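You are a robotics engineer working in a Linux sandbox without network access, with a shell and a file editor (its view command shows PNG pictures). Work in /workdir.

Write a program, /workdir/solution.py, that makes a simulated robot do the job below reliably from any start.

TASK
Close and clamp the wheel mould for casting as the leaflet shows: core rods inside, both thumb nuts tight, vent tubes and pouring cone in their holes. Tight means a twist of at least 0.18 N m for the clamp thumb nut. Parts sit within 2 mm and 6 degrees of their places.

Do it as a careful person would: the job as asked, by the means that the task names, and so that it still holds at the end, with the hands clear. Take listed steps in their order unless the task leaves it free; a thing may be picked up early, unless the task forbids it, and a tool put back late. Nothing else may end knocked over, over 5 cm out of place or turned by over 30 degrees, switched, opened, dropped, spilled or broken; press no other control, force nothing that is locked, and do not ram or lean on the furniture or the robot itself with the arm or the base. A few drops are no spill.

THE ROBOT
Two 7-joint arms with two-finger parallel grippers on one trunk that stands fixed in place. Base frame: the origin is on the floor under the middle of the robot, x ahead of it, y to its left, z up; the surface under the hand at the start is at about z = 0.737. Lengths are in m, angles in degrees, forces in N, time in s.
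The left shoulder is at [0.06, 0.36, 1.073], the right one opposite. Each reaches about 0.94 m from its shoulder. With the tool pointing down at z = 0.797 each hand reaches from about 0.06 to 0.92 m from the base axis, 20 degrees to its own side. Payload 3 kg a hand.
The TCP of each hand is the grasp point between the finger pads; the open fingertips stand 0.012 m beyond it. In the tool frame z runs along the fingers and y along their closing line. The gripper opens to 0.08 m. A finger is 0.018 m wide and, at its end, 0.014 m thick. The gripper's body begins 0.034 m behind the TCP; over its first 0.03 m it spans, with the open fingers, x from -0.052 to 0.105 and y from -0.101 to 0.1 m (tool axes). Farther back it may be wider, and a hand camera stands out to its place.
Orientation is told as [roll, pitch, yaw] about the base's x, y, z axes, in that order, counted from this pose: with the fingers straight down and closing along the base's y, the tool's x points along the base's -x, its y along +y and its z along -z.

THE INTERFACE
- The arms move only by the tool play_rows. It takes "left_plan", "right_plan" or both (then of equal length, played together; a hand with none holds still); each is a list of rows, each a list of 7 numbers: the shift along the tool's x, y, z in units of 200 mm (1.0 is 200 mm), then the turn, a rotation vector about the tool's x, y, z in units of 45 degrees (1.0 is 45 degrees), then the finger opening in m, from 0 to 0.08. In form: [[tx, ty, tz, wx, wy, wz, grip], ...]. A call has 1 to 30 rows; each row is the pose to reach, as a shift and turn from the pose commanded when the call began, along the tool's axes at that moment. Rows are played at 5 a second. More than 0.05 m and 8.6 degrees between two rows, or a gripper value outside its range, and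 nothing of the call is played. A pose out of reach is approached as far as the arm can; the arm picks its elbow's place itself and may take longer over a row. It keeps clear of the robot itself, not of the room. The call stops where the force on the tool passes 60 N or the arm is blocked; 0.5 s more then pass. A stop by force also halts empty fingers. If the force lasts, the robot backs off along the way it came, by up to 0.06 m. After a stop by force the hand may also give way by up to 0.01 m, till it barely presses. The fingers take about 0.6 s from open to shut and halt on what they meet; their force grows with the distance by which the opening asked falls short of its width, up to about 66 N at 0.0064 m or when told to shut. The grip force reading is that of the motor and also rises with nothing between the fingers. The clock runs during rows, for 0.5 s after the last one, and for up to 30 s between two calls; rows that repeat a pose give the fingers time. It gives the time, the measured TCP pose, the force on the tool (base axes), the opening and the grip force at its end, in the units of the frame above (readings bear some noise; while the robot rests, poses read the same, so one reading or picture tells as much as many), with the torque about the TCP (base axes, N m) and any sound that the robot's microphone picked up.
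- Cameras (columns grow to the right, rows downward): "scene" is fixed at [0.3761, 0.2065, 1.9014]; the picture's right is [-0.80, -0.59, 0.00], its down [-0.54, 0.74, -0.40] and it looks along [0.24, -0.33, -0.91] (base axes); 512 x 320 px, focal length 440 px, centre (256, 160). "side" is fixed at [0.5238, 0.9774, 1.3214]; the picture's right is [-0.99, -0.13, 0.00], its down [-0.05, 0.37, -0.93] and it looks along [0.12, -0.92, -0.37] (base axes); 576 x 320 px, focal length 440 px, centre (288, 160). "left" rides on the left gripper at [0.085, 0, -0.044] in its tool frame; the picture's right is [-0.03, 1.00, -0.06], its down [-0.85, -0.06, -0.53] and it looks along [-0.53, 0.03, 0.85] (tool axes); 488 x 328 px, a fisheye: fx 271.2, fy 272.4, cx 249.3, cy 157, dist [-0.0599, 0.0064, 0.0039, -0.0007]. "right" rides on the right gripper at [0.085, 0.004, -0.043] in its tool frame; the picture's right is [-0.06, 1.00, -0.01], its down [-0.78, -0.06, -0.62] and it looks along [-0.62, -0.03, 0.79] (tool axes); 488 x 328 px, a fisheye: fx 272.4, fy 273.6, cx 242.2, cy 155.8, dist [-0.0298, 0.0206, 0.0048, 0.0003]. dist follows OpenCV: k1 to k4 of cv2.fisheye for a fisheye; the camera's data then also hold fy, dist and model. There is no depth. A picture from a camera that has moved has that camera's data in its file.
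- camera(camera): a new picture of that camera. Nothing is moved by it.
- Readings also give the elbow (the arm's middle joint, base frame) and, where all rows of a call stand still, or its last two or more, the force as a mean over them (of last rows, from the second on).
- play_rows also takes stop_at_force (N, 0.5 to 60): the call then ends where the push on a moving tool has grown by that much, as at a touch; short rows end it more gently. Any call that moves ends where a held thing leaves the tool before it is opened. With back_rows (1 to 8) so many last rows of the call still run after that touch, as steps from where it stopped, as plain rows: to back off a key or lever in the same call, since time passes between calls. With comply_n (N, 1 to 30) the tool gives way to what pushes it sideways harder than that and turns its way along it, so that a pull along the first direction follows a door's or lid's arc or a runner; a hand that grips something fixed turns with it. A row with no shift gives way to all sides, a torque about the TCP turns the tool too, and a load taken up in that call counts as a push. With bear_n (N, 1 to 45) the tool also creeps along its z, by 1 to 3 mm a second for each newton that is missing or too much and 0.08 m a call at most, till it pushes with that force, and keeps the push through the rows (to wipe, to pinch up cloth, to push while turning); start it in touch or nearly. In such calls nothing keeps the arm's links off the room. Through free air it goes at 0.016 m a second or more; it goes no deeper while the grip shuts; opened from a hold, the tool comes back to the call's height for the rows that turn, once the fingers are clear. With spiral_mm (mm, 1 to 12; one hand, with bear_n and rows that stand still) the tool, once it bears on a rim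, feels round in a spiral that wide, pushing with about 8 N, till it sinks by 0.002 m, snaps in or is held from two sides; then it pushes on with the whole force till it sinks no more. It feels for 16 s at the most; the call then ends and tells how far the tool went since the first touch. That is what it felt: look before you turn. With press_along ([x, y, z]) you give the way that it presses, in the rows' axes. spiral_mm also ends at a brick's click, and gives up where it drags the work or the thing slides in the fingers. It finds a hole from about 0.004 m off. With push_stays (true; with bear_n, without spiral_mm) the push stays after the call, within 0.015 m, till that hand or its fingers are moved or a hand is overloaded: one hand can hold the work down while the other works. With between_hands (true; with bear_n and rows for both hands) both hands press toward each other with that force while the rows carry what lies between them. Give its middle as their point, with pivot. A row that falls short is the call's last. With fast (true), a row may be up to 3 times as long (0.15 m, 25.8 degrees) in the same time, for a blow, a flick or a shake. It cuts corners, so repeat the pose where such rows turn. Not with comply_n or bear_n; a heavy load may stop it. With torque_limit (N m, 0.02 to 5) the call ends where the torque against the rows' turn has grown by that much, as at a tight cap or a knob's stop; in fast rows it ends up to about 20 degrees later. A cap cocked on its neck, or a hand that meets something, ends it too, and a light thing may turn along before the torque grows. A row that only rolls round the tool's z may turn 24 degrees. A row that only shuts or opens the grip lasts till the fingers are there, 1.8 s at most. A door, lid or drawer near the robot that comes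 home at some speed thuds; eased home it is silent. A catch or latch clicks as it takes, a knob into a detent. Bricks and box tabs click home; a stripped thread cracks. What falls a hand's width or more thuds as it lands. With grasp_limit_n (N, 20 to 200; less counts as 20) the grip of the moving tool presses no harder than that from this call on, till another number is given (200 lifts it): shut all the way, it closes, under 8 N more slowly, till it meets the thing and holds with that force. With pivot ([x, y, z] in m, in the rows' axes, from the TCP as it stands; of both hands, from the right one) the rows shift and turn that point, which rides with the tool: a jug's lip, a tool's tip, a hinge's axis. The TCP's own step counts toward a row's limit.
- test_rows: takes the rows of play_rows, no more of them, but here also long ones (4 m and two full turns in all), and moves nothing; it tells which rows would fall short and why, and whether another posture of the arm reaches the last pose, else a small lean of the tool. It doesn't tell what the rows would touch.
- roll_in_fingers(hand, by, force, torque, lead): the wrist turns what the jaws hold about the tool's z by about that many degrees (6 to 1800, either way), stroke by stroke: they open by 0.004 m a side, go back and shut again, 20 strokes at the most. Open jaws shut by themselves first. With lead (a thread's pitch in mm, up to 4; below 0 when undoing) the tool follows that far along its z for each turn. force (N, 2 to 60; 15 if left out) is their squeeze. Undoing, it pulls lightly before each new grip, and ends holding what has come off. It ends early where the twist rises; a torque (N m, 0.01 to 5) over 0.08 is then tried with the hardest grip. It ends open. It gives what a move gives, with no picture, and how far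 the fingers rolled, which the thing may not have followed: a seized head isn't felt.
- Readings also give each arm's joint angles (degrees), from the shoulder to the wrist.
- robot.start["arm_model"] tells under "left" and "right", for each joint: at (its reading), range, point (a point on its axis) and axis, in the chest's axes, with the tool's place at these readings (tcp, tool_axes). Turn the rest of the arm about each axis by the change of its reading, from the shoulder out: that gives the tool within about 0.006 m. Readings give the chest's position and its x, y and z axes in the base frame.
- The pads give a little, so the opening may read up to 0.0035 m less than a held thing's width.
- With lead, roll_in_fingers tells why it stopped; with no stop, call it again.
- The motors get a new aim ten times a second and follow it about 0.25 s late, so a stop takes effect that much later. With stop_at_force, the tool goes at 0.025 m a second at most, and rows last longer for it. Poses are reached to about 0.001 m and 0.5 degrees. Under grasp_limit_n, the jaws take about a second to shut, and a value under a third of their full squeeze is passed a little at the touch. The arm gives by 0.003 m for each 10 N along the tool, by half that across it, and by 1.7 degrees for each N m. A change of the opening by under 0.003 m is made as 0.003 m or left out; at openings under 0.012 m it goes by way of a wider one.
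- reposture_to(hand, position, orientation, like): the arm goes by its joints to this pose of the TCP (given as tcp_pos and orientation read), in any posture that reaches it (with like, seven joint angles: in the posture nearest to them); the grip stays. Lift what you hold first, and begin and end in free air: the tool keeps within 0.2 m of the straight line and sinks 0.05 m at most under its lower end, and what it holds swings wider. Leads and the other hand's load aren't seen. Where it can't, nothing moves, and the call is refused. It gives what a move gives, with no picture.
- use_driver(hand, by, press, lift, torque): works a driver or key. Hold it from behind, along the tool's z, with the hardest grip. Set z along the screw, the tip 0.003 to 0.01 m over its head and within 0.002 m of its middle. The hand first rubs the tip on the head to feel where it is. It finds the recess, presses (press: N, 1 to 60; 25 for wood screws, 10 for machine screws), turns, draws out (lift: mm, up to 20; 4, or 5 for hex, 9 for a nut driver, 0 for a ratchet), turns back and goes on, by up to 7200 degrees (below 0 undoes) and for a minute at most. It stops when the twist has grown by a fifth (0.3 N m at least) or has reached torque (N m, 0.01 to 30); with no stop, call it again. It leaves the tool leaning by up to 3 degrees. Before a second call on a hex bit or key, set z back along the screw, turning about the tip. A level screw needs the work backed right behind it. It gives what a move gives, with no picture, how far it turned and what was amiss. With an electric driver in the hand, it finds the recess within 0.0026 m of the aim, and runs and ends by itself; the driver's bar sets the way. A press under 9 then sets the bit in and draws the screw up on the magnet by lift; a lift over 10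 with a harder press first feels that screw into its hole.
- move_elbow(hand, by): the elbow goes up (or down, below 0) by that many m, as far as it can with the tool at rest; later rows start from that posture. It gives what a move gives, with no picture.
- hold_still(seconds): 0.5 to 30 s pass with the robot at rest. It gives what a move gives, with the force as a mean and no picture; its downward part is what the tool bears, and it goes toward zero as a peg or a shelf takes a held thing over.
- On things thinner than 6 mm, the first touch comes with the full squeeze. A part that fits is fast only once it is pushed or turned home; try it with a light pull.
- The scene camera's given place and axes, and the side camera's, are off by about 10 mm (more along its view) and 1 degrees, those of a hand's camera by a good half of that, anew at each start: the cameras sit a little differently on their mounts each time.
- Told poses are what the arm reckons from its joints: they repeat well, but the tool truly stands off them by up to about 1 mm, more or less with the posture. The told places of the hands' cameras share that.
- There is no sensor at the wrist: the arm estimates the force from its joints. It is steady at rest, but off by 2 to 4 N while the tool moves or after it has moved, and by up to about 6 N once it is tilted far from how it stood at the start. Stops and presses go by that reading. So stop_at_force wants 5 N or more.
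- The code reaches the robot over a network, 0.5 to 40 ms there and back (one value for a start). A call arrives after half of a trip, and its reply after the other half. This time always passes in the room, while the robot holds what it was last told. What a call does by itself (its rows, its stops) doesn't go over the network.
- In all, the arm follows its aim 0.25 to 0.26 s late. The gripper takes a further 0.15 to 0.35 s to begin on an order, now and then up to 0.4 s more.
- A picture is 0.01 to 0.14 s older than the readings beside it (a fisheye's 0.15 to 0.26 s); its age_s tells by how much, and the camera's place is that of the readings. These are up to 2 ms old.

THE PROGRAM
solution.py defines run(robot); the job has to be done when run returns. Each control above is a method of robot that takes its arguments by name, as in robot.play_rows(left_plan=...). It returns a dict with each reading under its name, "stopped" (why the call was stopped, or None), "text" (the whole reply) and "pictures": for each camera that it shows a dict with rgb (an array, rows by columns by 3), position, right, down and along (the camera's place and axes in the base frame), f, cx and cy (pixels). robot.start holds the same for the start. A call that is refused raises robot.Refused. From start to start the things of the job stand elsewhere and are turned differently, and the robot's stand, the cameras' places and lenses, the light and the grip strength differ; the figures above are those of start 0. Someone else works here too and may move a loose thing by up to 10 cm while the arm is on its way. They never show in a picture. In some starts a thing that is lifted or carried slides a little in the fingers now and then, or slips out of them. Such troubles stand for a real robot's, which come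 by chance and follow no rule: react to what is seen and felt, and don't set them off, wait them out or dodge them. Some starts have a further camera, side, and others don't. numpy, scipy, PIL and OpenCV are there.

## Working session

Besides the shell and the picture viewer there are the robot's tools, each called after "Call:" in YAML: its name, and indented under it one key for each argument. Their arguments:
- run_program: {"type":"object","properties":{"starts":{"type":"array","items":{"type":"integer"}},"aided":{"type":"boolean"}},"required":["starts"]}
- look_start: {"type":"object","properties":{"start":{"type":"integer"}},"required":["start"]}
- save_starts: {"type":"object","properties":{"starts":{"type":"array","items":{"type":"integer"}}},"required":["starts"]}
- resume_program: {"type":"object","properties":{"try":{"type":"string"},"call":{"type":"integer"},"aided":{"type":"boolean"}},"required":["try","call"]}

Start 0 reads:
clock: 0.0
left_tcp_pos: [0.4245, 0.5674, 1.082]
left_orientation: [0.0, 0.1, -0.1]
left_contact_force: [0.0, 0.0, 0.0]
left_wrist_torque: [0.0, 0.0, 0.0]
left_finger_gap: 0.0799
left_gripper_force: 0.2
left_joint angles: [-29.6, -22.8, -0.1, 140.7, -0.1, 62.1, -29.7]
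left_elbow: [0.0201, 0.3369, 1.3961]
right_tcp_pos: [0.5133, -0.3226, 1.0526]
right_orientation: [0.0, 0.0, 0.0]
right_contact_force: [0.0, 0.0, 0.0]
right_wrist_torque: [0.0, 0.0, 0.0]
right_finger_gap: 0.0799
right_gripper_force: 0.1
right_joint angles: [0.6, -14.7, 4.0, 137.7, 1.2, 57.0, 3.7]
right_elbow: [0.0587, -0.3539, 1.3999]
chest position: [-0.0001, -0.0, 1.0729]
chest axes: [[1.0, -0.0003, 0.0], [0.0003, 1.0, 0.0], [0.0, 0.0, 1.0]]
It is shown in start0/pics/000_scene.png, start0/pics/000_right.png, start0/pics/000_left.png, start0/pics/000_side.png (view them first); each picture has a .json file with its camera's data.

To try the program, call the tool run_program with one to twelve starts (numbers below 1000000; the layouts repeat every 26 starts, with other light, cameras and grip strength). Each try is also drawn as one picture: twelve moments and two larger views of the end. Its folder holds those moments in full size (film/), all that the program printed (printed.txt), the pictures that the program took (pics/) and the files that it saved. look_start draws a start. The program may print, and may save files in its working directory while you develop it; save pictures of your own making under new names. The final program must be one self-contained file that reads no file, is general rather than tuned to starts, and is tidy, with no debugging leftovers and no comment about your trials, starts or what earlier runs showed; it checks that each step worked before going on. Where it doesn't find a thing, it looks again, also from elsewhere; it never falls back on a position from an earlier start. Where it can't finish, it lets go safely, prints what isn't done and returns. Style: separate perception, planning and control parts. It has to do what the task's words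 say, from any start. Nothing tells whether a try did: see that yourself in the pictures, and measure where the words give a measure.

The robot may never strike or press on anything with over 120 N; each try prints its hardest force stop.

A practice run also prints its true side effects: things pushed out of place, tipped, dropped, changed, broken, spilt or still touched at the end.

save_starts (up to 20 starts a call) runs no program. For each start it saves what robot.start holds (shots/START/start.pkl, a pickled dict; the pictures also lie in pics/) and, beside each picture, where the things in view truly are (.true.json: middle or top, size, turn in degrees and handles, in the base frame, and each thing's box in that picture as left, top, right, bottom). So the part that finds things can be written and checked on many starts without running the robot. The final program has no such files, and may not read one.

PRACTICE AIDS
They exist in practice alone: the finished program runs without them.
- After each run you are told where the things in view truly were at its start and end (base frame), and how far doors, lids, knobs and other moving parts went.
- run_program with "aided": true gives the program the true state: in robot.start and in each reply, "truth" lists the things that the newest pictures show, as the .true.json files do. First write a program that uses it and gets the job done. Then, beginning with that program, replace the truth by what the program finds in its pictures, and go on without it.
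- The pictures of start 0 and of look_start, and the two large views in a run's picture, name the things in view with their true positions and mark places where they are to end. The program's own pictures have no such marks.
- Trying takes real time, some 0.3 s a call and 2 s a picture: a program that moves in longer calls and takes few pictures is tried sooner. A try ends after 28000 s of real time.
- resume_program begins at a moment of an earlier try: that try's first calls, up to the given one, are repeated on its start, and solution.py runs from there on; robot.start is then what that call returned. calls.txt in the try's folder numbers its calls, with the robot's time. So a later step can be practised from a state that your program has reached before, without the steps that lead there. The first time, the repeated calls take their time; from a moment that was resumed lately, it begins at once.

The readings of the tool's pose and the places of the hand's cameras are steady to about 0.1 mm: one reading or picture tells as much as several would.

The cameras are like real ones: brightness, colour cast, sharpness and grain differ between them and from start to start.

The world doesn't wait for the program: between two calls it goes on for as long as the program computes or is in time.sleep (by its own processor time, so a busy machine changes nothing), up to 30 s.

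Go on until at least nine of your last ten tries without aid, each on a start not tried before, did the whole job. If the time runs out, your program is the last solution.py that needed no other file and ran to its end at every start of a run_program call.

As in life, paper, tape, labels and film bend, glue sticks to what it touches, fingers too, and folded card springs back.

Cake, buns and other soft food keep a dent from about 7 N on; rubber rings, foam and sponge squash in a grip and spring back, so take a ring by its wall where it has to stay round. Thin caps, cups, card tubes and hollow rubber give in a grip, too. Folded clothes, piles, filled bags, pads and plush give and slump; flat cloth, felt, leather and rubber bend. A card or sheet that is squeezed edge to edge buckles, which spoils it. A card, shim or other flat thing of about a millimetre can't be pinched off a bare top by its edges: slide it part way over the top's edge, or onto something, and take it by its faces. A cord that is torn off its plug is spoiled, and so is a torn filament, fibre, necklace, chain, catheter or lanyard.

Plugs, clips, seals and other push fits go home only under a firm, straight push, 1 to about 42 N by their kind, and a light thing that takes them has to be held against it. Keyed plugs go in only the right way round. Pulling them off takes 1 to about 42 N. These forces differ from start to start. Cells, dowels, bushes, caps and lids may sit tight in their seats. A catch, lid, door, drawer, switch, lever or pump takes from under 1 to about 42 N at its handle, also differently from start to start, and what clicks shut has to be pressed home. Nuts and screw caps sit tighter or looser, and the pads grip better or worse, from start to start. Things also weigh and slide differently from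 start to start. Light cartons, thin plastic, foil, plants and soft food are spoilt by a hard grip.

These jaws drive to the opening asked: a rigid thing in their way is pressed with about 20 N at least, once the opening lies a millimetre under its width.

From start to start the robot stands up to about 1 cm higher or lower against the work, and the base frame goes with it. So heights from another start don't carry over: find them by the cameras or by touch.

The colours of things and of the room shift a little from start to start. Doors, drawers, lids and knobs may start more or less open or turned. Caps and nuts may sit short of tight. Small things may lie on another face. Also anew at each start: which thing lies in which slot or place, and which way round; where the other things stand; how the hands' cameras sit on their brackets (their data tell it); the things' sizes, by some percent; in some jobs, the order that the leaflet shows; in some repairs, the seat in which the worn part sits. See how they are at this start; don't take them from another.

```bash
cd /workdir && ls -laR . | head -50 && cat start0/pics/*.json; nproc; free -g; python3 -V
```

```text
.:
total 16
drwxr-xr-x  4 agent agent 4096 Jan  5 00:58 .
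drwxr-xr-x 22 root  root  4096 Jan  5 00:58 ..
drwxr-xr-x  2 agent agent 4096 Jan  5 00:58 pics
drwxr-xr-x  3 agent agent 4096 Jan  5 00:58 start0

./pics:
total 8
drwxr-xr-x 2 agent agent 4096 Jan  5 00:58 .
drwxr-xr-x 4 agent agent 4096 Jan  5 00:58 ..

./start0:
total 12
drwxr-xr-x 3 agent agent 4096 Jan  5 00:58 .
drwxr-xr-x 4 agent agent 4096 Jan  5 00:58 ..
drwxr-xr-x 2 agent agent 4096 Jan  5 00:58 pics

./start0/pics:
total 996
drwxr-xr-x 2 agent agent   4096 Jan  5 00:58 .
drwxr-xr-x 3 agent agent   4096 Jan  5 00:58 ..
-rw-r--r-- 1 agent agent    274 Jan  1  1970 000_left.json
-rw-r--r-- 1 agent agent 242550 Jan  1  1970 000_left.png
-rw-r--r-- 1 agent agent    274 Jan  1  1970 000_right.json
-rw-r--r-- 1 agent agent 223482 Jan  1  1970 000_right.png
-rw-r--r-- 1 agent agent    199 Jan  1  1970 000_scene.json
-rw-r--r-- 1 agent agent 235106 Jan  1  1970 000_scene.png
-rw-r--r-- 1 agent agent    197 Jan  1  1970 000_side.json
-rw-r--r-- 1 agent agent 286191 Jan  1  1970 000_side.png
{"position": [0.3391, 0.5682, 1.1243], "right": [0.0358, 0.9976, 0.0584], "down": [0.848, -0.0613, 0.5264], "along": [0.5288, 0.0307, -0.8483], "f": 271.2, "cx": 249.3, "cy": 157.0, "fy": 272.4, "dist": [-0.0599, 0.0064, 0.0039, -0.0007], "model": "fisheye", "age_s": 0.245}{"position": [0.4284, -0.319, 1.0957], "right": [0.0632, 0.998, 0.0097], "down": [0.7844, -0.0557, 0.6177], "along": [0.6169, -0.0315, -0.7864], "f": 272.4, "cx": 242.2, "cy": 155.8, "fy": 273.6, "dist": [-0.0298, 0.0206, 0.0048, 0.0003], "model": "fisheye", "age_s": 0.214}{"position": [0.3761, 0.2065, 1.9014], "right": [-0.8043, -0.5942, 0.0], "down": [-0.5434, 0.7355, -0.4048], "along": [0.2405, -0.3256, -0.9144], "f": 439.6, "cx": 256.0, "cy": 160.0, "age_s": 0.023}{"position": [0.5238, 0.9774, 1.3214], "right":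 [-0.9914, -0.131, 0.0], "down": [-0.049, 0.3705, -0.9275], "along": [0.1215, -0.9195, -0.3737], "f": 439.6, "cx": 288.0, "cy": 160.0, "age_s": 0.029}2
               total        used        free      shared  buff/cache   available
Mem:               3           0           3           0           0           3
Swap:              0           0           0
Python 3.13.15
```

View /workdir/start0/pics/000_scene.png

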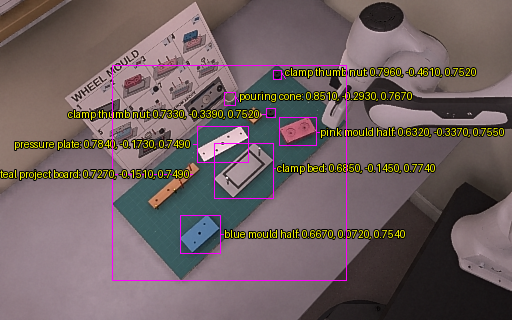

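View /workdir/start0/pics/000_right.png

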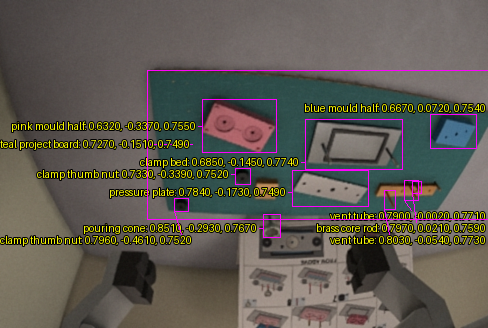

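View /workdir/start0/pics/000_left.png

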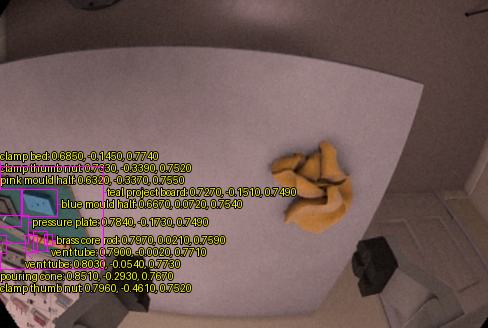

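View /workdir/start0/pics/000_side.png

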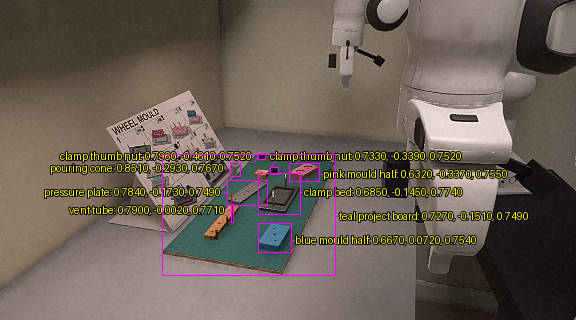

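Call:
save_starts:
  starts: [0,1,2,3,4,5,6,7,8,9,10,11,12,13,14,15,16,17,18,19]

```text
shots/0: start.pkl, pics/000_scene.true.json, pics/000_right.true.json, pics/000_left.true.json, pics/000_side.true.json
shots/1: start.pkl, pics/000_scene.true.json, pics/000_right.true.json, pics/000_left.true.json, pics/000_side.true.json
shots/2: start.pkl, pics/000_scene.true.json, pics/000_right.true.json, pics/000_left.true.json, pics/000_side.true.json
shots/3: start.pkl, pics/000_scene.true.json, pics/000_right.true.json, pics/000_left.true.json, pics/000_side.true.json
shots/4: start.pkl, pics/000_scene.true.json, pics/000_right.true.json, pics/000_left.true.json, pics/000_side.true.json
shots/5: start.pkl, pics/000_scene.true.json, pics/000_right.true.json, pics/000_left.true.json, pics/000_side.true.json
shots/6: start.pkl, pics/000_scene.true.json, pics/000_right.true.json, pics/000_left.true.json, pics/000_side.true.json
shots/7: start.pkl, pics/000_scene.true.json, pics/000_right.true.json, pics/000_left.true.json, pics/000_side.true.json
shots/8: start.pkl, pics/000_scene.true.json, pics/000_right.true.json, pics/000_left.true.json, pics/000_side.true.json
shots/9: start.pkl, pics/000_scene.true.json, pics/000_right.true.json, pics/000_left.true.json, pics/000_side.true.json
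shots/10: start.pkl, pics/000_scene.true.json, pics/000_right.true.json, pics/000_left.true.json, pics/000_side.true.json
shots/11: start.pkl, pics/000_scene.true.json, pics/000_right.true.json, pics/000_left.true.json, pics/000_side.true.json
shots/12: start.pkl, pics/000_scene.true.json, pics/000_right.true.json, pics/000_left.true.json, pics/000_side.true.json
shots/13: start.pkl, pics/000_scene.true.json, pics/000_right.true.json, pics/000_left.true.json, pics/000_side.true.json
shots/14: start.pkl, pics/000_scene.true.json, pics/000_right.true.json, pics/000_left.true.json, pics/000_side.true.json
shots/15: start.pkl, pics/000_scene.true.json, pics/000_right.true.json, pics/000_left.true.json, pics/000_side.true.json
shots/16: start.pkl, pics/000_scene.true.json, pics/000_right.true.json, pics/000_left.true.json, pics/000_side.true.json
shots/17: start.pkl, pics/000_scene.true.json, pics/000_right.true.json, pics/000_left.true.json, pics/000_side.true.json
shots/18: start.pkl, pics/000_scene.true.json, pics/000_right.true.json, pics/000_left.true.json, pics/000_side.true.json
shots/19: start.pkl, pics/000_scene.true.json, pics/000_right.true.json, pics/000_left.true.json, pics/000_side.true.json
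```

```bash
cd /workdir && ls -R shots/0; for f in shots/0/pics/*.true.json; do echo $f; cat $f; echo; done; python3 -c "
import pickle
d=pickle.load(open('shots/0/start.pkl','rb'))
for k,v in d.items():
    if k!='pictures': print(k,':',v)
    else:
        for c,p in v.items(): print(c,{a:(b if a!='rgb' else b.shape) for a,b in p.items()})
"; pip list 2>/dev/null
```

```text
shots/0:
pics
start.pkl

shots/0/pics:
000_left.json
000_left.png
000_left.true.json
000_right.json
000_right.png
000_right.true.json
000_scene.json
000_scene.png
000_scene.true.json
000_side.json
000_side.png
000_side.true.json
shots/0/pics/000_left.true.json
{"time_s": 0.0, "things": [{"name": "pink mould half", "centre": [0.632, -0.337, 0.755], "size": [0.094, 0.051, 0.02], "yaw": 61.0, "tilt": 0, "foot_top_z": [0.745, 0.766], "box": [-39, 179, -23, 203]}, {"name": "blue mould half", "centre": [0.667, 0.072, 0.754], "size": [0.094, 0.051, 0.017], "yaw": 80.0, "tilt": 0, "foot_top_z": [0.745, 0.762], "box": [22, 189, 57, 216]}, {"name": "pressure plate", "centre": [0.784, -0.173, 0.749], "size": [0.146, 0.045, 0.008], "yaw": 68.0, "tilt": 0, "foot_top_z": [0.745, 0.753], "box": [-7, 215, 28, 243]}, {"name": "vent tube", "centre": [0.79, -0.002, 0.771], "size": [0.005, 0.005, 0.052], "yaw": -100.0, "tilt": 0, "foot_top_z": [0.745, 0.797], "box": [33, 231, 47, 251]}, {"name": "brass core rod", "centre": [0.797, 0.021, 0.759], "size": [0.006, 0.006, 0.028], "yaw": -65.0, "tilt": 0, "foot_top_z": [0.745, 0.773], "box": [44, 234, 52, 245]}, {"name": "vent tube", "centre": [0.803, -0.054, 0.773], "size": [0.005, 0.005, 0.052], "yaw": -98.0, "tilt": 0, "foot_top_z": [0.747, 0.799], "box": [25, 235, 37, 252]}, {"name": "pouring cone", "centre": [0.851, -0.293, 0.767], "size": [0.032, 0.032, 0.043], "yaw":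 4.0, "tilt": 0, "foot_top_z": [0.745, 0.788], "box": [-7, 235, 6, 253]}, {"name": "clamp thumb nut", "centre": [0.733, -0.339, 0.752], "size": [0.024, 0.024, 0.013], "yaw": 90.0, "tilt": 0, "foot_top_z": [0.745, 0.758], "box": [-24, 209, -17, 219]}, {"name": "clamp thumb nut", "centre": [0.796, -0.461, 0.752], "size": [0.024, 0.024, 0.013], "yaw": 130.0, "tilt": 0, "foot_top_z": [0.745, 0.758], "box": [-28, 220, -22, 229]}, {"name": "clamp bed", "centre": [0.685, -0.145, 0.774], "size": [0.159, 0.079, 0.057], "yaw": -99.0, "tilt": 0, "foot_top_z": [0.745, 0.802], "box": [-23, 189, 21, 226]}, {"name": "teal project board", "centre": [0.727, -0.151, 0.749], "size": [0.657, 0.291, 0.023], "yaw": -99.0, "tilt": 0, "foot_top_z": [0.737, 0.76], "box": [-40, 166, 103, 269]}]}
shots/0/pics/000_right.true.json
{"time_s": 0.0, "things": [{"name": "pink mould half", "centre": [0.632, -0.337, 0.755], "size": [0.094, 0.051, 0.02], "yaw": 61.0, "tilt": 0, "foot_top_z": [0.745, 0.766], "box": [202, 99, 276, 152]}, {"name": "blue mould half", "centre": [0.667, 0.072, 0.754], "size": [0.094, 0.051, 0.017], "yaw": 80.0, "tilt": 0, "foot_top_z": [0.745, 0.762], "box": [430, 114, 476, 148]}, {"name": "pressure plate", "centre": [0.784, -0.173, 0.749], "size": [0.146, 0.045, 0.008], "yaw": 68.0, "tilt": 0, "foot_top_z": [0.745, 0.753], "box": [292, 170, 368, 206]}, {"name": "vent tube", "centre": [0.79, -0.002, 0.771], "size": [0.005, 0.005, 0.052], "yaw": -100.0, "tilt": 0, "foot_top_z": [0.745, 0.797], "box": [404, 180, 418, 200]}, {"name": "brass core rod", "centre": [0.797, 0.021, 0.759], "size": [0.006, 0.006, 0.028], "yaw": -65.0, "tilt": 0, "foot_top_z": [0.745, 0.773], "box": [412, 181, 421, 193]}, {"name": "vent tube", "centre": [0.803, -0.054, 0.773], "size": [0.005, 0.005, 0.052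], "yaw": -98.0, "tilt": 0, "foot_top_z": [0.747, 0.799], "box": [384, 190, 395, 209]}, {"name": "pouring cone", "centre": [0.851, -0.293, 0.767], "size": [0.032, 0.032, 0.043], "yaw": 4.0, "tilt": 0, "foot_top_z": [0.745, 0.788], "box": [263, 214, 280, 237]}, {"name": "clamp thumb nut", "centre": [0.733, -0.339, 0.752], "size": [0.024, 0.024, 0.013], "yaw": 90.0, "tilt": 0, "foot_top_z": [0.745, 0.758], "box": [235, 168, 250, 184]}, {"name": "clamp thumb nut", "centre": [0.796, -0.461, 0.752], "size": [0.024, 0.024, 0.013], "yaw": 130.0, "tilt": 0, "foot_top_z": [0.745, 0.758], "box": [174, 198, 188, 211]}, {"name": "clamp bed", "centre": [0.685, -0.145, 0.774], "size": [0.159, 0.079, 0.057], "yaw": -99.0, "tilt": 0, "foot_top_z": [0.745, 0.802], "box": [305, 119, 402, 169]}, {"name": "teal project board", "centre": [0.727, -0.151, 0.749], "size": [0.657, 0.291, 0.023], "yaw": -99.0, "tilt": 0, "foot_top_z": [0.737, 0.76], "box": [147, 70, 494, 219]}]}
shots/0/pics/000_scene.true.json
{"time_s": 0.0, "things": [{"name": "pink mould half", "centre": [0.632, -0.337, 0.755], "size": [0.094, 0.051, 0.02], "yaw": 61.0, "tilt": 0, "foot_top_z": [0.745, 0.766], "box": [279, 117, 316, 145]}, {"name": "blue mould half", "centre": [0.667, 0.072, 0.754], "size": [0.094, 0.051, 0.017], "yaw": 80.0, "tilt": 0, "foot_top_z": [0.745, 0.762], "box": [180, 215, 220, 253]}, {"name": "pressure plate", "centre": [0.784, -0.173, 0.749], "size": [0.146, 0.045, 0.008], "yaw": 68.0, "tilt": 0, "foot_top_z": [0.745, 0.753], "box": [197, 126, 248, 162]}, {"name": "vent tube", "centre": [0.79, -0.002, 0.771], "size": [0.005, 0.005, 0.052], "yaw": -100.0, "tilt": 0, "foot_top_z": [0.745, 0.797]}, {"name": "brass core rod", "centre": [0.797, 0.021, 0.759], "size": [0.006, 0.006, 0.028], "yaw": -65.0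, "tilt": 0, "foot_top_z": [0.745, 0.773]}, {"name": "vent tube", "centre": [0.803, -0.054, 0.773], "size": [0.005, 0.005, 0.052], "yaw": -98.0, "tilt": 0, "foot_top_z": [0.747, 0.799]}, {"name": "pouring cone", "centre": [0.851, -0.293, 0.767], "size": [0.032, 0.032, 0.043], "yaw": 4.0, "tilt": 0, "foot_top_z": [0.745, 0.788], "box": [224, 92, 235, 105]}, {"name": "clamp thumb nut", "centre": [0.733, -0.339, 0.752], "size": [0.024, 0.024, 0.013], "yaw": 90.0, "tilt": 0, "foot_top_z": [0.745, 0.758], "box": [266, 108, 275, 117]}, {"name": "clamp thumb nut", "centre": [0.796, -0.461, 0.752], "size": [0.024, 0.024, 0.013], "yaw": 130.0, "tilt": 0, "foot_top_z": [0.745, 0.758], "box": [273, 70, 281, 79]}, {"name": "clamp bed", "centre": [0.685, -0.145, 0.774], "size": [0.159, 0.079, 0.057], "yaw": -99.0, "tilt": 0, "foot_top_z": [0.745, 0.802], "box": [214, 143, 273, 198]}, {"name": "teal project board", "centre": [0.727, -0.151, 0.749], "size": [0.657, 0.291, 0.023], "yaw": -99.0, "tilt": 0, "foot_top_z": [0.737, 0.76], "box": [112, 65, 346, 280]}]}
shots/0/pics/000_side.true.json
{"time_s": 0.0, "things": [{"name": "pink mould half", "centre": [0.632, -0.337, 0.755], "size": [0.094, 0.051, 0.02], "yaw": 61.0, "tilt": 0, "foot_top_z": [0.745, 0.766], "box": [289, 163, 319, 181]}, {"name": "blue mould half", "centre": [0.667, 0.072, 0.754], "size": [0.094, 0.051, 0.017], "yaw": 80.0, "tilt": 0, "foot_top_z": [0.745, 0.762], "box": [258, 223, 291, 252]}, {"name": "pressure plate", "centre": [0.784, -0.173, 0.749], "size": [0.146, 0.045, 0.008], "yaw": 68.0, "tilt": 0, "foot_top_z": [0.745, 0.753], "box": [227, 180, 267, 205]}, {"name": "vent tube", "centre": [0.79, -0.002, 0.771], "size": [0.005, 0.005, 0.052], "yaw": -100.0, "tilt": 0, "foot_top_z": [0.745, 0.797], "box": [231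, 204, 233, 222]}, {"name": "brass core rod", "centre": [0.797, 0.021, 0.759], "size": [0.006, 0.006, 0.028], "yaw": -65.0, "tilt": 0, "foot_top_z": [0.745, 0.773]}, {"name": "vent tube", "centre": [0.803, -0.054, 0.773], "size": [0.005, 0.005, 0.052], "yaw": -98.0, "tilt": 0, "foot_top_z": [0.747, 0.799]}, {"name": "pouring cone", "centre": [0.851, -0.293, 0.767], "size": [0.032, 0.032, 0.043], "yaw": 4.0, "tilt": 0, "foot_top_z": [0.745, 0.788], "box": [230, 162, 240, 176]}, {"name": "clamp thumb nut", "centre": [0.733, -0.339, 0.752], "size": [0.024, 0.024, 0.013], "yaw": 90.0, "tilt": 0, "foot_top_z": [0.745, 0.758], "box": [270, 167, 278, 174]}, {"name": "clamp thumb nut", "centre": [0.796, -0.461, 0.752], "size": [0.024, 0.024, 0.013], "yaw": 130.0, "tilt": 0, "foot_top_z": [0.745, 0.758], "box": [258, 153, 265, 159]}, {"name": "clamp bed", "centre": [0.685, -0.145, 0.774], "size": [0.159, 0.079, 0.057], "yaw": -99.0, "tilt": 0, "foot_top_z": [0.745, 0.802], "box": [258, 173, 300, 214]}, {"name": "teal project board", "centre": [0.727, -0.151, 0.749], "size": [0.657, 0.291, 0.023], "yaw": -99.0, "tilt": 0, "foot_top_z": [0.737, 0.76], "box": [162, 154, 335, 275]}]}
stopped : None
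text : clock: 0.0
left_tcp_pos: [0.4245, 0.5674, 1.082]
left_orientation: [0.0, 0.1, -0.1]
left_contact_force: [0.0, 0.0, 0.0]
left_wrist_torque: [0.0, 0.0, 0.0]
left_finger_gap: 0.0799
left_gripper_force: 0.2
left_joint angles: [-29.6, -22.8, -0.1, 140.7, -0.1, 62.1, -29.7]
left_elbow: [0.0201, 0.3369, 1.3961]
right_tcp_pos: [0.5133, -0.3226, 1.0526]
right_orientation: [0.0, 0.0, 0.0]
right_contact_force: [0.0, 0.0, 0.0]
right_wrist_torque: [0.0, 0.0, 0.0]
right_finger_gap: 0.0799
right_gripper_force: 0.1
right_joint angles: [0.6, -14.7, 4.0, 137.7, 1.2, 57.0, 3.7]
right_elbow: [0.0587, -0.3539, 1.3999]
chest position: [-0.0001, -0.0, 1.0729]
chest axes: [[1.0, -0.0003, 0.0], [0.0003, 1.0, 0.0], [0.0, 0.0, 1.0]]
clock : 0.0
left_tcp_pos : [0.4245, 0.5674, 1.082]
left_orientation : [0.0, 0.1, -0.1]
left_contact_force : [0.0, 0.0, 0.0]
left_wrist_torque : [0.0, 0.0, 0.0]
left_finger_gap : 0.0799
left_gripper_force : 0.2
left_joint angles : [-29.6, -22.8, -0.1, 140.7, -0.1, 62.1, -29.7]
left_elbow : [0.0201, 0.3369, 1.3961]
right_tcp_pos : [0.5133, -0.3226, 1.0526]
right_orientation : [0.0, 0.0, 0.0]
right_contact_force : [0.0, 0.0, 0.0]
right_wrist_torque : [0.0, 0.0, 0.0]
right_finger_gap : 0.0799
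right_gripper_force : 0.1
right_joint angles : [0.6, -14.7, 4.0, 137.7, 1.2, 57.0, 3.7]
right_elbow : [0.0587, -0.3539, 1.3999]
chest position : [-0.0001, -0.0, 1.0729]
chest axes : [[1.0, -0.0003, 0.0], [0.0003, 1.0, 0.0], [0.0, 0.0, 1.0]]
scene {'position': array([0.3761, 0.2065, 1.9014]), 'right': array([-0.8043, -0.5942,  0.    ]), 'down': array([-0.5434,  0.7355, -0.4048]), 'along': array([ 0.2405, -0.3256, -0.9144]), 'f': 439.6, 'cx': 256.0, 'cy': 160.0, 'age_s': 0.023, 'rgb': (320, 512, 3)}
right {'position': array([ 0.4284, -0.319 ,  1.0957]), 'right': array([0.0632, 0.998 , 0.0097]), 'down': array([ 0.7844, -0.0557,  0.6177]), 'along': array([ 0.6169, -0.0315, -0.7864]), 'f': 272.4, 'cx': 242.2, 'cy': 155.8, 'fy': 273.6, 'dist': array([-0.0298,  0.0206,  0.0048,  0.0003]), 'model': 'fisheye', 'age_s': 0.214, 'rgb': (328, 488, 3)}
left {'position': array([0.3391, 0.5682, 1.1243]), 'right': array([0.0358, 0.9976, 0.0584]), 'down': array([ 0.848 , -0.0613,  0.5264]), 'along': array([ 0.5288,  0.0307, -0.8483]), 'f': 271.2, 'cx': 249.3, 'cy': 157.0, 'fy': 272.4, 'dist': array([-0.0599,  0.0064,  0.0039, -0.0007]), 'model': 'fisheye', 'age_s': 0.245, 'rgb': (328, 488, 3)}
side {'position': array([0.5238, 0.9774, 1.3214]), 'right': array([-0.9914, -0.131 ,  0.    ]), 'down': array([-0.049 ,  0.3705, -0.9275]), 'along': array([ 0.1215, -0.9195, -0.3737]), 'f': 439.6, 'cx': 288.0, 'cy': 160.0, 'age_s': 0.029, 'rgb': (320, 576, 3)}
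arm_model : {'left': {'at': [-29.57, -22.76, -0.05, 140.73, -0.07, 62.13, -29.67], 'range': [[-164.0, 164.0], [-99.0, 99.0], [-164.0, 164.0], [6.0, 174.0], [-164.0, 164.0], [-33.0, 179.0], [-209.0, 119.0]], 'point': [[0.06, 0.36, 0.0], [0.06, 0.36, 0.0], [-0.0463, 0.2997, 0.2914], [0.0198, 0.3373, 0.3233], [0.3483, 0.524, 0.2161], [0.3483, 0.524, 0.2161], [0.4246, 0.5674, 0.1089]], 'axis': [[0.0, 0.0, -1.0], [-0.4935, 0.8697, 0.0], [0.3365, 0.1909, -0.9221], [-0.4943, 0.8693, -0.0004], [-0.7679, -0.4364, 0.469], [-0.4938, 0.8696, 0.0008], [0.0019, 0.0002, 1.0]], 'slides': [False, False, False, False, False, False, False], 'tcp': [0.4244, 0.5674, 0.0089], 'tool_axes': [[-1.0, 0.0013, 0.0019], [0.0013, 1.0, -0.0002], [-0.0019, -0.0002, -1.0]]}, 'right': {'at': [0.63, -14.69, 3.95, 137.66, 1.17, 56.98, 3.75], 'range': [[-164.0, 164.0], [-99.0, 99.0], [-164.0, 164.0], [6.0, 174.0], [-164.0, 164.0], [-33.0, 179.0], [-209.0, 119.0]], 'point': [[0.06, -0.36, 0.0], [0.06, -0.36, 0.0], [-0.0201, -0.3609, 0.3057], [0.0594, -0.3543, 0.3265], [0.4255, -0.3283, 0.1866], [0.4255, -0.3283, 0.1866], [0.5133, -0.3224, 0.0796]], 'axis': [[0.0, 0.0, 1.0], [-0.011, 0.9999, 0.0], [-0.2536, -0.0028, 0.9673], [-0.0776, 0.9968, -0.0175], [0.8368, 0.0556, -0.5446], [-0.0666, 0.9978, -0.0004], [0.0005, -0.0003, -1.0]], 'slides': [False, False, False, False, False, False, False], 'tcp': [0.5134, -0.3225, -0.0204], 'tool_axes': [[-1.0, -0.0012, -0.0005], [-0.0012, 1.0, -0.0003], [0.0005, -0.0003, -1.0]]}}
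```

Call:
save_starts:
  starts: [20,21,22,23,24,25,26,27,28,29,30,31,32,33,34,35,36,37,38,39]

```text
shots/20: start.pkl, pics/000_scene.true.json, pics/000_right.true.json, pics/000_left.true.json, pics/000_side.true.json
shots/21: start.pkl, pics/000_scene.true.json, pics/000_right.true.json, pics/000_left.true.json, pics/000_side.true.json
shots/22: start.pkl, pics/000_scene.true.json, pics/000_right.true.json, pics/000_left.true.json, pics/000_side.true.json
shots/23: start.pkl, pics/000_scene.true.json, pics/000_right.true.json, pics/000_left.true.json, pics/000_side.true.json
shots/24: start.pkl, pics/000_scene.true.json, pics/000_right.true.json, pics/000_left.true.json, pics/000_side.true.json
shots/25: start.pkl, pics/000_scene.true.json, pics/000_right.true.json, pics/000_left.true.json, pics/000_side.true.json
shots/26: start.pkl, pics/000_scene.true.json, pics/000_right.true.json, pics/000_left.true.json, pics/000_side.true.json
shots/27: start.pkl, pics/000_scene.true.json, pics/000_right.true.json, pics/000_left.true.json, pics/000_side.true.json
shots/28: start.pkl, pics/000_scene.true.json, pics/000_right.true.json, pics/000_left.true.json, pics/000_side.true.json
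shots/29: start.pkl, pics/000_scene.true.json, pics/000_right.true.json, pics/000_left.true.json, pics/000_side.true.json
shots/30: start.pkl, pics/000_scene.true.json, pics/000_right.true.json, pics/000_left.true.json, pics/000_side.true.json
shots/31: start.pkl, pics/000_scene.true.json, pics/000_right.true.json, pics/000_left.true.json, pics/000_side.true.json
shots/32: start.pkl, pics/000_scene.true.json, pics/000_right.true.json, pics/000_left.true.json, pics/000_side.true.json
shots/33: start.pkl, pics/000_scene.true.json, pics/000_right.true.json, pics/000_left.true.json, pics/000_side.true.json
shots/34: start.pkl, pics/000_scene.true.json, pics/000_right.true.json, pics/000_left.true.json, pics/000_side.true.json
shots/35: start.pkl, pics/000_scene.true.json, pics/000_right.true.json, pics/000_left.true.json, pics/000_side.true.json
shots/36: start.pkl, pics/000_scene.true.json, pics/000_right.true.json, pics/000_left.true.json, pics/000_side.true.json
shots/37: start.pkl, pics/000_scene.true.json, pics/000_right.true.json, pics/000_left.true.json, pics/000_side.true.json
shots/38: start.pkl, pics/000_scene.true.json, pics/000_right.true.json, pics/000_left.true.json, pics/000_side.true.json
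shots/39: start.pkl, pics/000_scene.true.json, pics/000_right.true.json, pics/000_left.true.json, pics/000_side.true.json
```

```bash
cd /workdir && mkdir -p tools view && cat > tools/truth.py <<'E'
import json,glob,pickle,sys
def things(s):
    out={}
    for f in glob.glob(f'/workdir/shots/{s}/pics/*.true.json'):
        for t in json.load(open(f))['things']:
            out[(t['name'],tuple(t.get('centre',t.get('top',[]))))]=t
    return sorted(out.values(),key=lambda t:t['name'])
if __name__=='__main__':
    for s in map(int,sys.argv[1:]):
        d=pickle.load(open(f'/workdir/shots/{s}/start.pkl','rb'))
        print('---',s,d['left_tcp_pos'],d['right_tcp_pos'],d['right_orientation'],list(d['pictures']))
        for t in things(s): print('  ',t['name'],t.get('centre'),t['size'],t['yaw'],t['tilt'],t['foot_top_z'], {k:v for k,v in t.items() if k not in('name','centre','size','yaw','tilt','foot_top_z','box')} or '')
E
python3 tools/truth.py 1 2 3 4 26 27; python3 -c "
import cv2,scipy,numpy,PIL;print(cv2.__version__,scipy.__version__,numpy.__version__)
import importlib
for m in ['torch','sklearn','matplotlib','mujoco','numba','skimage']:
    try: importlib.import_module(m);print(m,'ok')
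    except Exception as e: print(m,'no')
"; which gcc g++ cc
```

```text
--- 1 [0.5626, 0.3226, 1.0276] [0.5205, -0.0992, 1.0423] [0.0, 0.0, 0.0] ['scene', 'right', 'left', 'side']
   blue mould half [0.559, 0.358, 0.75] [0.093, 0.05, 0.017] -107.0 0 [0.741, 0.758] 
   brass core rod [0.711, 0.377, 0.757] [0.006, 0.006, 0.028] -13.0 0 [0.743, 0.771] 
   brass core rod [0.714, 0.335, 0.757] [0.006, 0.006, 0.028] 72.0 0 [0.743, 0.771] 
   clamp bed [0.627, 0.136, 0.77] [0.158, 0.078, 0.057] -85.0 0 [0.741, 0.798] 
   clamp thumb nut [0.774, 0.008, 0.748] [0.024, 0.024, 0.013] 156.0 0 [0.741, 0.754] 
   clamp thumb nut [0.658, -0.17, 0.748] [0.024, 0.024, 0.013] 85.0 0 [0.741, 0.754] 
   mould leaflet [0.936, 0.187, 0.866] [0.42, 0.193, 0.265] -83.0 0 [0.733, 0.998] 
   pink mould half [0.623, -0.046, 0.751] [0.093, 0.05, 0.02] 101.0 0 [0.741, 0.761] 
   pouring cone [0.676, -0.02, 0.763] [0.032, 0.032, 0.043] 54.0 0 [0.741, 0.784] 
   pressure plate [0.711, 0.125, 0.745] [0.145, 0.045, 0.007] -86.0 0 [0.741, 0.749] 
   teal project board [0.669, 0.14, 0.745] [0.652, 0.289, 0.023] -85.0 0 [0.733, 0.756] 
   vent tube [0.717, 0.293, 0.769] [0.005, 0.005, 0.051] -118.0 0 [0.743, 0.794] 
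   vent tube [0.721, 0.251, 0.769] [0.005, 0.005, 0.051] 61.0 0 [0.743, 0.794] 
--- 2 [0.4302, 0.2914, 1.0778] [0.4061, -0.0589, 1.0501] [-0.1, -0.2, 0.3] ['scene', 'right', 'left', 'side']
   blue mould half [0.644, -0.128, 0.758] [0.093, 0.05, 0.017] -151.0 0 [0.75, 0.767] 
   clamp bed [0.64, 0.06, 0.778] [0.159, 0.078, 0.057] -88.0 0 [0.75, 0.807] 
   clamp thumb nut [0.785, -0.07, 0.756] [0.024, 0.024, 0.013] 86.0 0 [0.75, 0.763] 
   clamp thumb nut [0.7, -0.203, 0.756] [0.024, 0.024, 0.013] -44.0 0 [0.75, 0.763] 
   pink mould half [0.646, 0.283, 0.76] [0.093, 0.05, 0.02] -13.0 0 [0.75, 0.77] 
   pouring cone [0.811, 0.082, 0.771] [0.032, 0.032, 0.043] -40.0 0 [0.75, 0.793] 
   pressure plate [0.749, 0.059, 0.754] [0.146, 0.045, 0.007] 94.0 0 [0.75, 0.757] 
   teal project board [0.682, 0.061, 0.753] [0.654, 0.29, 0.023] -88.0 0 [0.741, 0.765] 
   vent tube [0.715, 0.231, 0.776] [0.005, 0.005, 0.051] 119.0 0 [0.75, 0.801] 
--- 3 [0.4921, 0.3454, 1.0023] [0.4079, -0.0476, 1.0569] [0.0, 0.1, -0.1] ['scene', 'right', 'left', 'side']
   blue mould half [0.605, -0.117, 0.757] [0.098, 0.053, 0.018] 64.0 0 [0.749, 0.766] 
   brass core rod [0.702, 0.332, 0.763] [0.006, 0.006, 0.029] 73.0 0 [0.749, 0.778] 
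   brass core rod [0.723, 0.279, 0.765] [0.006, 0.006, 0.029] 151.0 0 [0.751, 0.78] 
   clamp bed [0.615, 0.078, 0.778] [0.167, 0.082, 0.06] -90.0 0 [0.749, 0.808] 
   clamp thumb nut [0.778, -0.01, 0.755] [0.025, 0.025, 0.014] -96.0 0 [0.749, 0.762] 
   clamp thumb nut [0.765, -0.163, 0.755] [0.025, 0.025, 0.014] 101.0 0 [0.749, 0.762] 
   pink mould half [0.606, 0.299, 0.759] [0.098, 0.053, 0.021] -6.0 0 [0.749, 0.77] 
   pouring cone [0.648, -0.044, 0.771] [0.033, 0.033, 0.045] 165.0 0 [0.749, 0.794] 
   pressure plate [0.737, 0.054, 0.753] [0.153, 0.047, 0.008] 82.0 0 [0.749, 0.756] 
   teal project board [0.659, 0.078, 0.752] [0.686, 0.304, 0.025] -90.0 0 [0.74, 0.764] 
   vent tube [0.704, 0.244, 0.776] [0.005, 0.005, 0.054] 13.0 0 [0.749, 0.803] 
   vent tube [0.723, 0.191, 0.778] [0.005, 0.005, 0.054] 54.0 0 [0.751, 0.804] 
--- 4 [0.5012, 0.2855, 1.0895] [0.5624, -0.185, 0.9934] [0.0, 0.0, 0.0] ['scene', 'right', 'left', 'side']
   blue mould half [0.72, -0.157, 0.757] [0.097, 0.053, 0.018] 62.0 0 [0.748, 0.766] 
   brass core rod [0.777, 0.301, 0.765] [0.006, 0.006, 0.029] -51.0 0 [0.75, 0.78] 
   brass core rod [0.782, 0.258, 0.765] [0.006, 0.006, 0.029] 88.0 0 [0.75, 0.78] 
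   clamp bed [0.7, 0.047, 0.778] [0.166, 0.082, 0.059] -83.0 0 [0.748, 0.808] 
   clamp thumb nut [0.878, -0.079, 0.755] [0.025, 0.025, 0.014] 40.0 0 [0.748, 0.762] 
   clamp thumb nut [0.782, -0.278, 0.755] [0.025, 0.025, 0.014] -76.0 0 [0.748, 0.762] 
   pink mould half [0.637, 0.218, 0.759] [0.097, 0.053, 0.021] -19.0 0 [0.748, 0.769] 
   pouring cone [0.792, -0.082, 0.771] [0.033, 0.033, 0.045] 92.0 0 [0.748, 0.793] 
   pressure plate [0.792, 0.045, 0.752] [0.152, 0.047, 0.008] -86.0 0 [0.748, 0.756] 
   teal project board [0.743, 0.052, 0.752] [0.682, 0.302, 0.024] -83.0 0 [0.74, 0.764] 
   vent tube [0.788, 0.214, 0.777] [0.005, 0.005, 0.054] 170.0 0 [0.75, 0.804] 
   vent tube [0.793, 0.171, 0.777] [0.005, 0.005, 0.054] 88.0 0 [0.75, 0.804] 
--- 26 [0.4777, 0.0798, 1.0611] [0.5349, -0.3603, 1.0777] [0.0, 0.0, -0.2] ['scene', 'right', 'left', 'side']
   blue mould half [0.667, 0.073, 0.754] [0.094, 0.051, 0.017] 80.0 0 [0.745, 0.762] 
   brass core rod [0.806, 0.086, 0.759] [0.006, 0.006, 0.028] -110.0 0 [0.745, 0.773] 
   brass core rod [0.797, 0.022, 0.759] [0.006, 0.006, 0.028] -65.0 0 [0.745, 0.773] 
   clamp bed [0.685, -0.145, 0.774] [0.159, 0.079, 0.057] -98.0 0 [0.745, 0.802] 
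   clamp thumb nut [0.733, -0.339, 0.752] [0.024, 0.024, 0.013] 90.0 0 [0.745, 0.758] 
   clamp thumb nut [0.797, -0.461, 0.752] [0.024, 0.024, 0.013] 130.0 0 [0.745, 0.758] 
   pink mould half [0.632, -0.336, 0.755] [0.094, 0.051, 0.02] 61.0 0 [0.745, 0.766] 
   pouring cone [0.851, -0.293, 0.767] [0.032, 0.032, 0.043] 4.0 0 [0.745, 0.788] 
   pressure plate [0.785, -0.173, 0.749] [0.146, 0.045, 0.008] 68.0 0 [0.745, 0.753] 
   teal project board [0.727, -0.151, 0.749] [0.657, 0.291, 0.023] -98.0 0 [0.737, 0.76] 
   vent tube [0.79, -0.002, 0.771] [0.005, 0.005, 0.052] -100.0 0 [0.745, 0.797] 
   vent tube [0.803, -0.053, 0.773] [0.005, 0.005, 0.052] -98.0 0 [0.747, 0.799] 
--- 27 [0.4196, 0.302, 1.0711] [0.5014, -0.1627, 1.0369] [0.0, 0.0, 0.0] ['scene', 'right', 'left', 'side']
   blue mould half [0.559, 0.358, 0.75] [0.093, 0.05, 0.017] -107.0 0 [0.741, 0.758] 
   clamp bed [0.627, 0.136, 0.77] [0.158, 0.078, 0.057] -85.0 0 [0.741, 0.798] 
   clamp thumb nut [0.774, 0.008, 0.748] [0.024, 0.024, 0.013] 156.0 0 [0.741, 0.754] 
   clamp thumb nut [0.658, -0.17, 0.748] [0.024, 0.024, 0.013] 85.0 0 [0.741, 0.754] 
   pink mould half [0.623, -0.046, 0.751] [0.093, 0.05, 0.02] 101.0 0 [0.741, 0.761] 
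   pouring cone [0.676, -0.02, 0.763] [0.032, 0.032, 0.043] 54.0 0 [0.741, 0.784] 
   pressure plate [0.711, 0.125, 0.745] [0.145, 0.045, 0.007] -86.0 0 [0.741, 0.749] 
   teal project board [0.669, 0.14, 0.745] [0.652, 0.289, 0.023] -85.0 0 [0.733, 0.756] 
   vent tube [0.717, 0.293, 0.769] [0.005, 0.005, 0.051] -118.0 0 [0.743, 0.794] 
   vent tube [0.721, 0.251, 0.769] [0.005, 0.005, 0.051] 61.0 0 [0.743, 0.794] 
4.12.0 1.16.1 2.3.5
torch no
sklearn no
matplotlib no
mujoco ok
numba no
skimage nowhich: no gcc in (/usr/local/sbin:/usr/local/bin:/usr/sbin:/usr/bin:/sbin:/bin)
which: no g++ in (/usr/local/sbin:/usr/local/bin:/usr/sbin:/usr/bin:/sbin:/bin)
which: no cc in (/usr/local/sbin:/usr/local/bin:/usr/sbin:/usr/bin:/sbin:/bin)
```

```bash
cd /workdir && python3 -c "
import pickle,numpy as np,cv2
ims=[]
for s in range(12):
    d=pickle.load(open(f'shots/{s}/start.pkl','rb'))
    im=d['pictures']['scene']['rgb'][:,:,::-1].copy()
    print(s,{k:v['rgb'].shape for k,v in d['pictures'].items()},d['pictures']['scene']['position'])
    im=cv2.resize(im,(512,320))
    cv2.putText(im,str(s),(5,20),0,0.7,(0,255,255),2)
    ims.append(im)
cv2.imwrite('view/m.png',np.vstack([np.hstack(ims[i:i+3]) for i in range(0,12,3)]))
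"
```

```text
0 {'scene': (320, 512, 3), 'right': (328, 488, 3), 'left': (328, 488, 3), 'side': (320, 576, 3)} [0.3761 0.2065 1.9014]
1 {'scene': (320, 512, 3), 'right': (328, 488, 3), 'left': (328, 488, 3), 'side': (320, 576, 3)} [0.47   0.0394 1.6897]
2 {'scene': (320, 512, 3), 'right': (328, 488, 3), 'left': (328, 488, 3), 'side': (320, 576, 3)} [ 0.4427 -0.0095  1.6849]
3 {'scene': (320, 512, 3), 'right': (328, 488, 3), 'left': (328, 488, 3), 'side': (320, 576, 3)} [ 0.3999 -0.0431  1.6893]
4 {'scene': (320, 512, 3), 'right': (328, 488, 3), 'left': (328, 488, 3), 'side': (320, 576, 3)} [0.5141 0.0623 1.7136]
5 {'scene': (320, 512, 3), 'right': (328, 488, 3), 'left': (328, 488, 3), 'side': (320, 576, 3)} [ 0.4823 -0.1207  1.7299]
6 {'scene': (320, 512, 3), 'right': (328, 488, 3), 'left': (328, 488, 3), 'side': (320, 576, 3)} [ 0.5818 -0.0976  1.7232]
7 {'scene': (320, 512, 3), 'right': (328, 488, 3), 'left': (328, 488, 3), 'side': (320, 576, 3)} [0.6646 0.0628 1.7244]
8 {'scene': (320, 512, 3), 'right': (328, 488, 3), 'left': (328, 488, 3), 'side': (320, 576, 3)} [0.4277 0.1504 1.6833]
9 {'scene': (320, 512, 3), 'right': (328, 488, 3), 'left': (328, 488, 3), 'side': (320, 576, 3)} [ 0.3384 -0.0167  1.6552]
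10 {'scene': (320, 512, 3), 'right': (328, 488, 3), 'left': (328, 488, 3), 'side': (320, 576, 3)} [ 0.4114 -0.0656  1.74  ]
11 {'scene': (320, 512, 3), 'right': (328, 488, 3), 'left': (328, 488, 3), 'side': (320, 576, 3)} [0.422  0.1347 1.6896]
```

View /workdir/view/m.png

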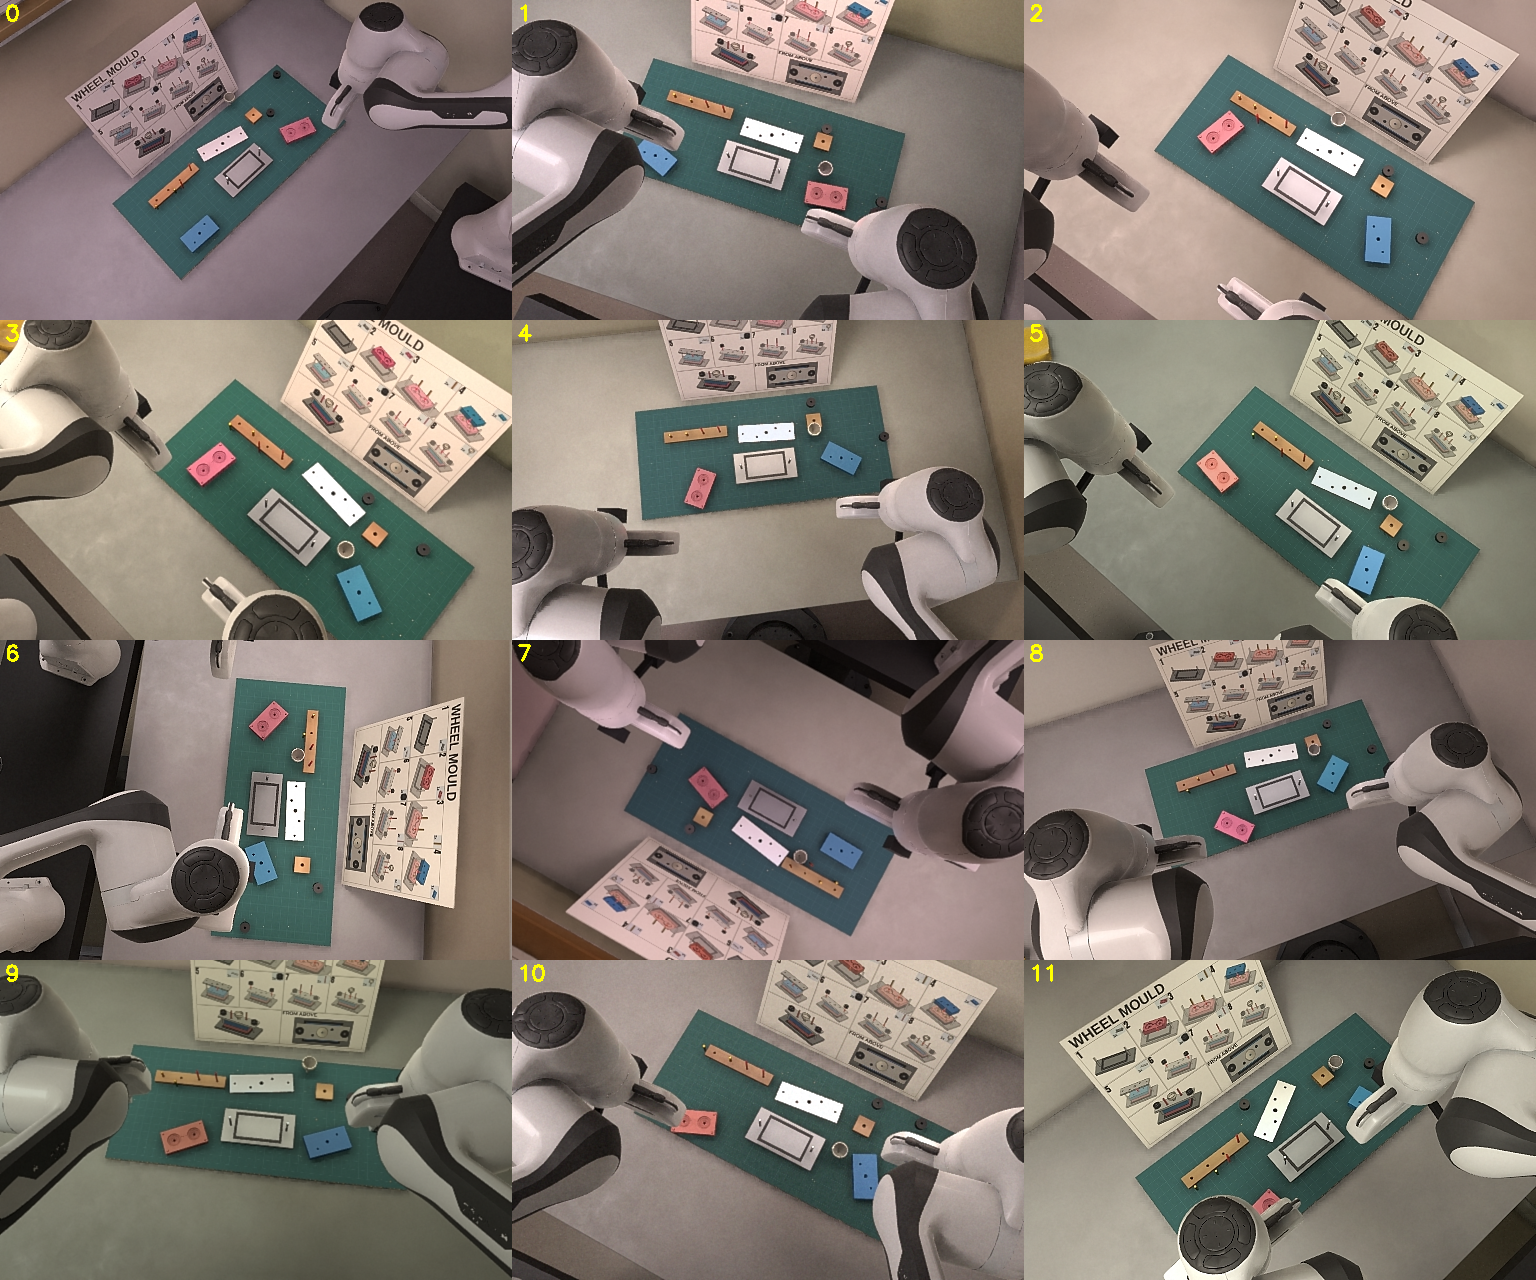

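Call:
look_start:
  start: 4

```text
clock: 0.0
left_tcp_pos: [0.5012, 0.2855, 1.0895]
left_orientation: [0.0, 0.0, 0.0]
left_contact_force: [0.0, 0.0, 0.0]
left_wrist_torque: [0.0, 0.0, 0.0]
left_finger_gap: 0.08
left_gripper_force: 0.0
left_joint angles: [3.4, -18.2, 5.8, 135.3, 2.0, 62.8, 8.0]
left_elbow: [0.0391, 0.353, 1.3991]
right_tcp_pos: [0.5624, -0.185, 0.9934]
right_orientation: [0.0, 0.0, 0.0]
right_contact_force: [0.0, 0.0, 0.0]
right_wrist_torque: [0.0, 0.0, 0.0]
right_finger_gap: 0.08
right_gripper_force: 0.0
right_joint angles: [14.2, 2.7, 5.0, 127.5, -0.3, 49.8, 19.4]
right_elbow: [0.1521, -0.329, 1.3851]
chest position: [0.0001, -0.0001, 1.073]
chest axes: [[1.0, 0.0002, 0.0], [-0.0002, 1.0, 0.0], [0.0, 0.0, 1.0]]
pictures: runs/003_start4/pics/000_scene.png, runs/003_start4/pics/000_right.png, runs/003_start4/pics/000_left.png, runs/003_start4/pics/000_side.png
```

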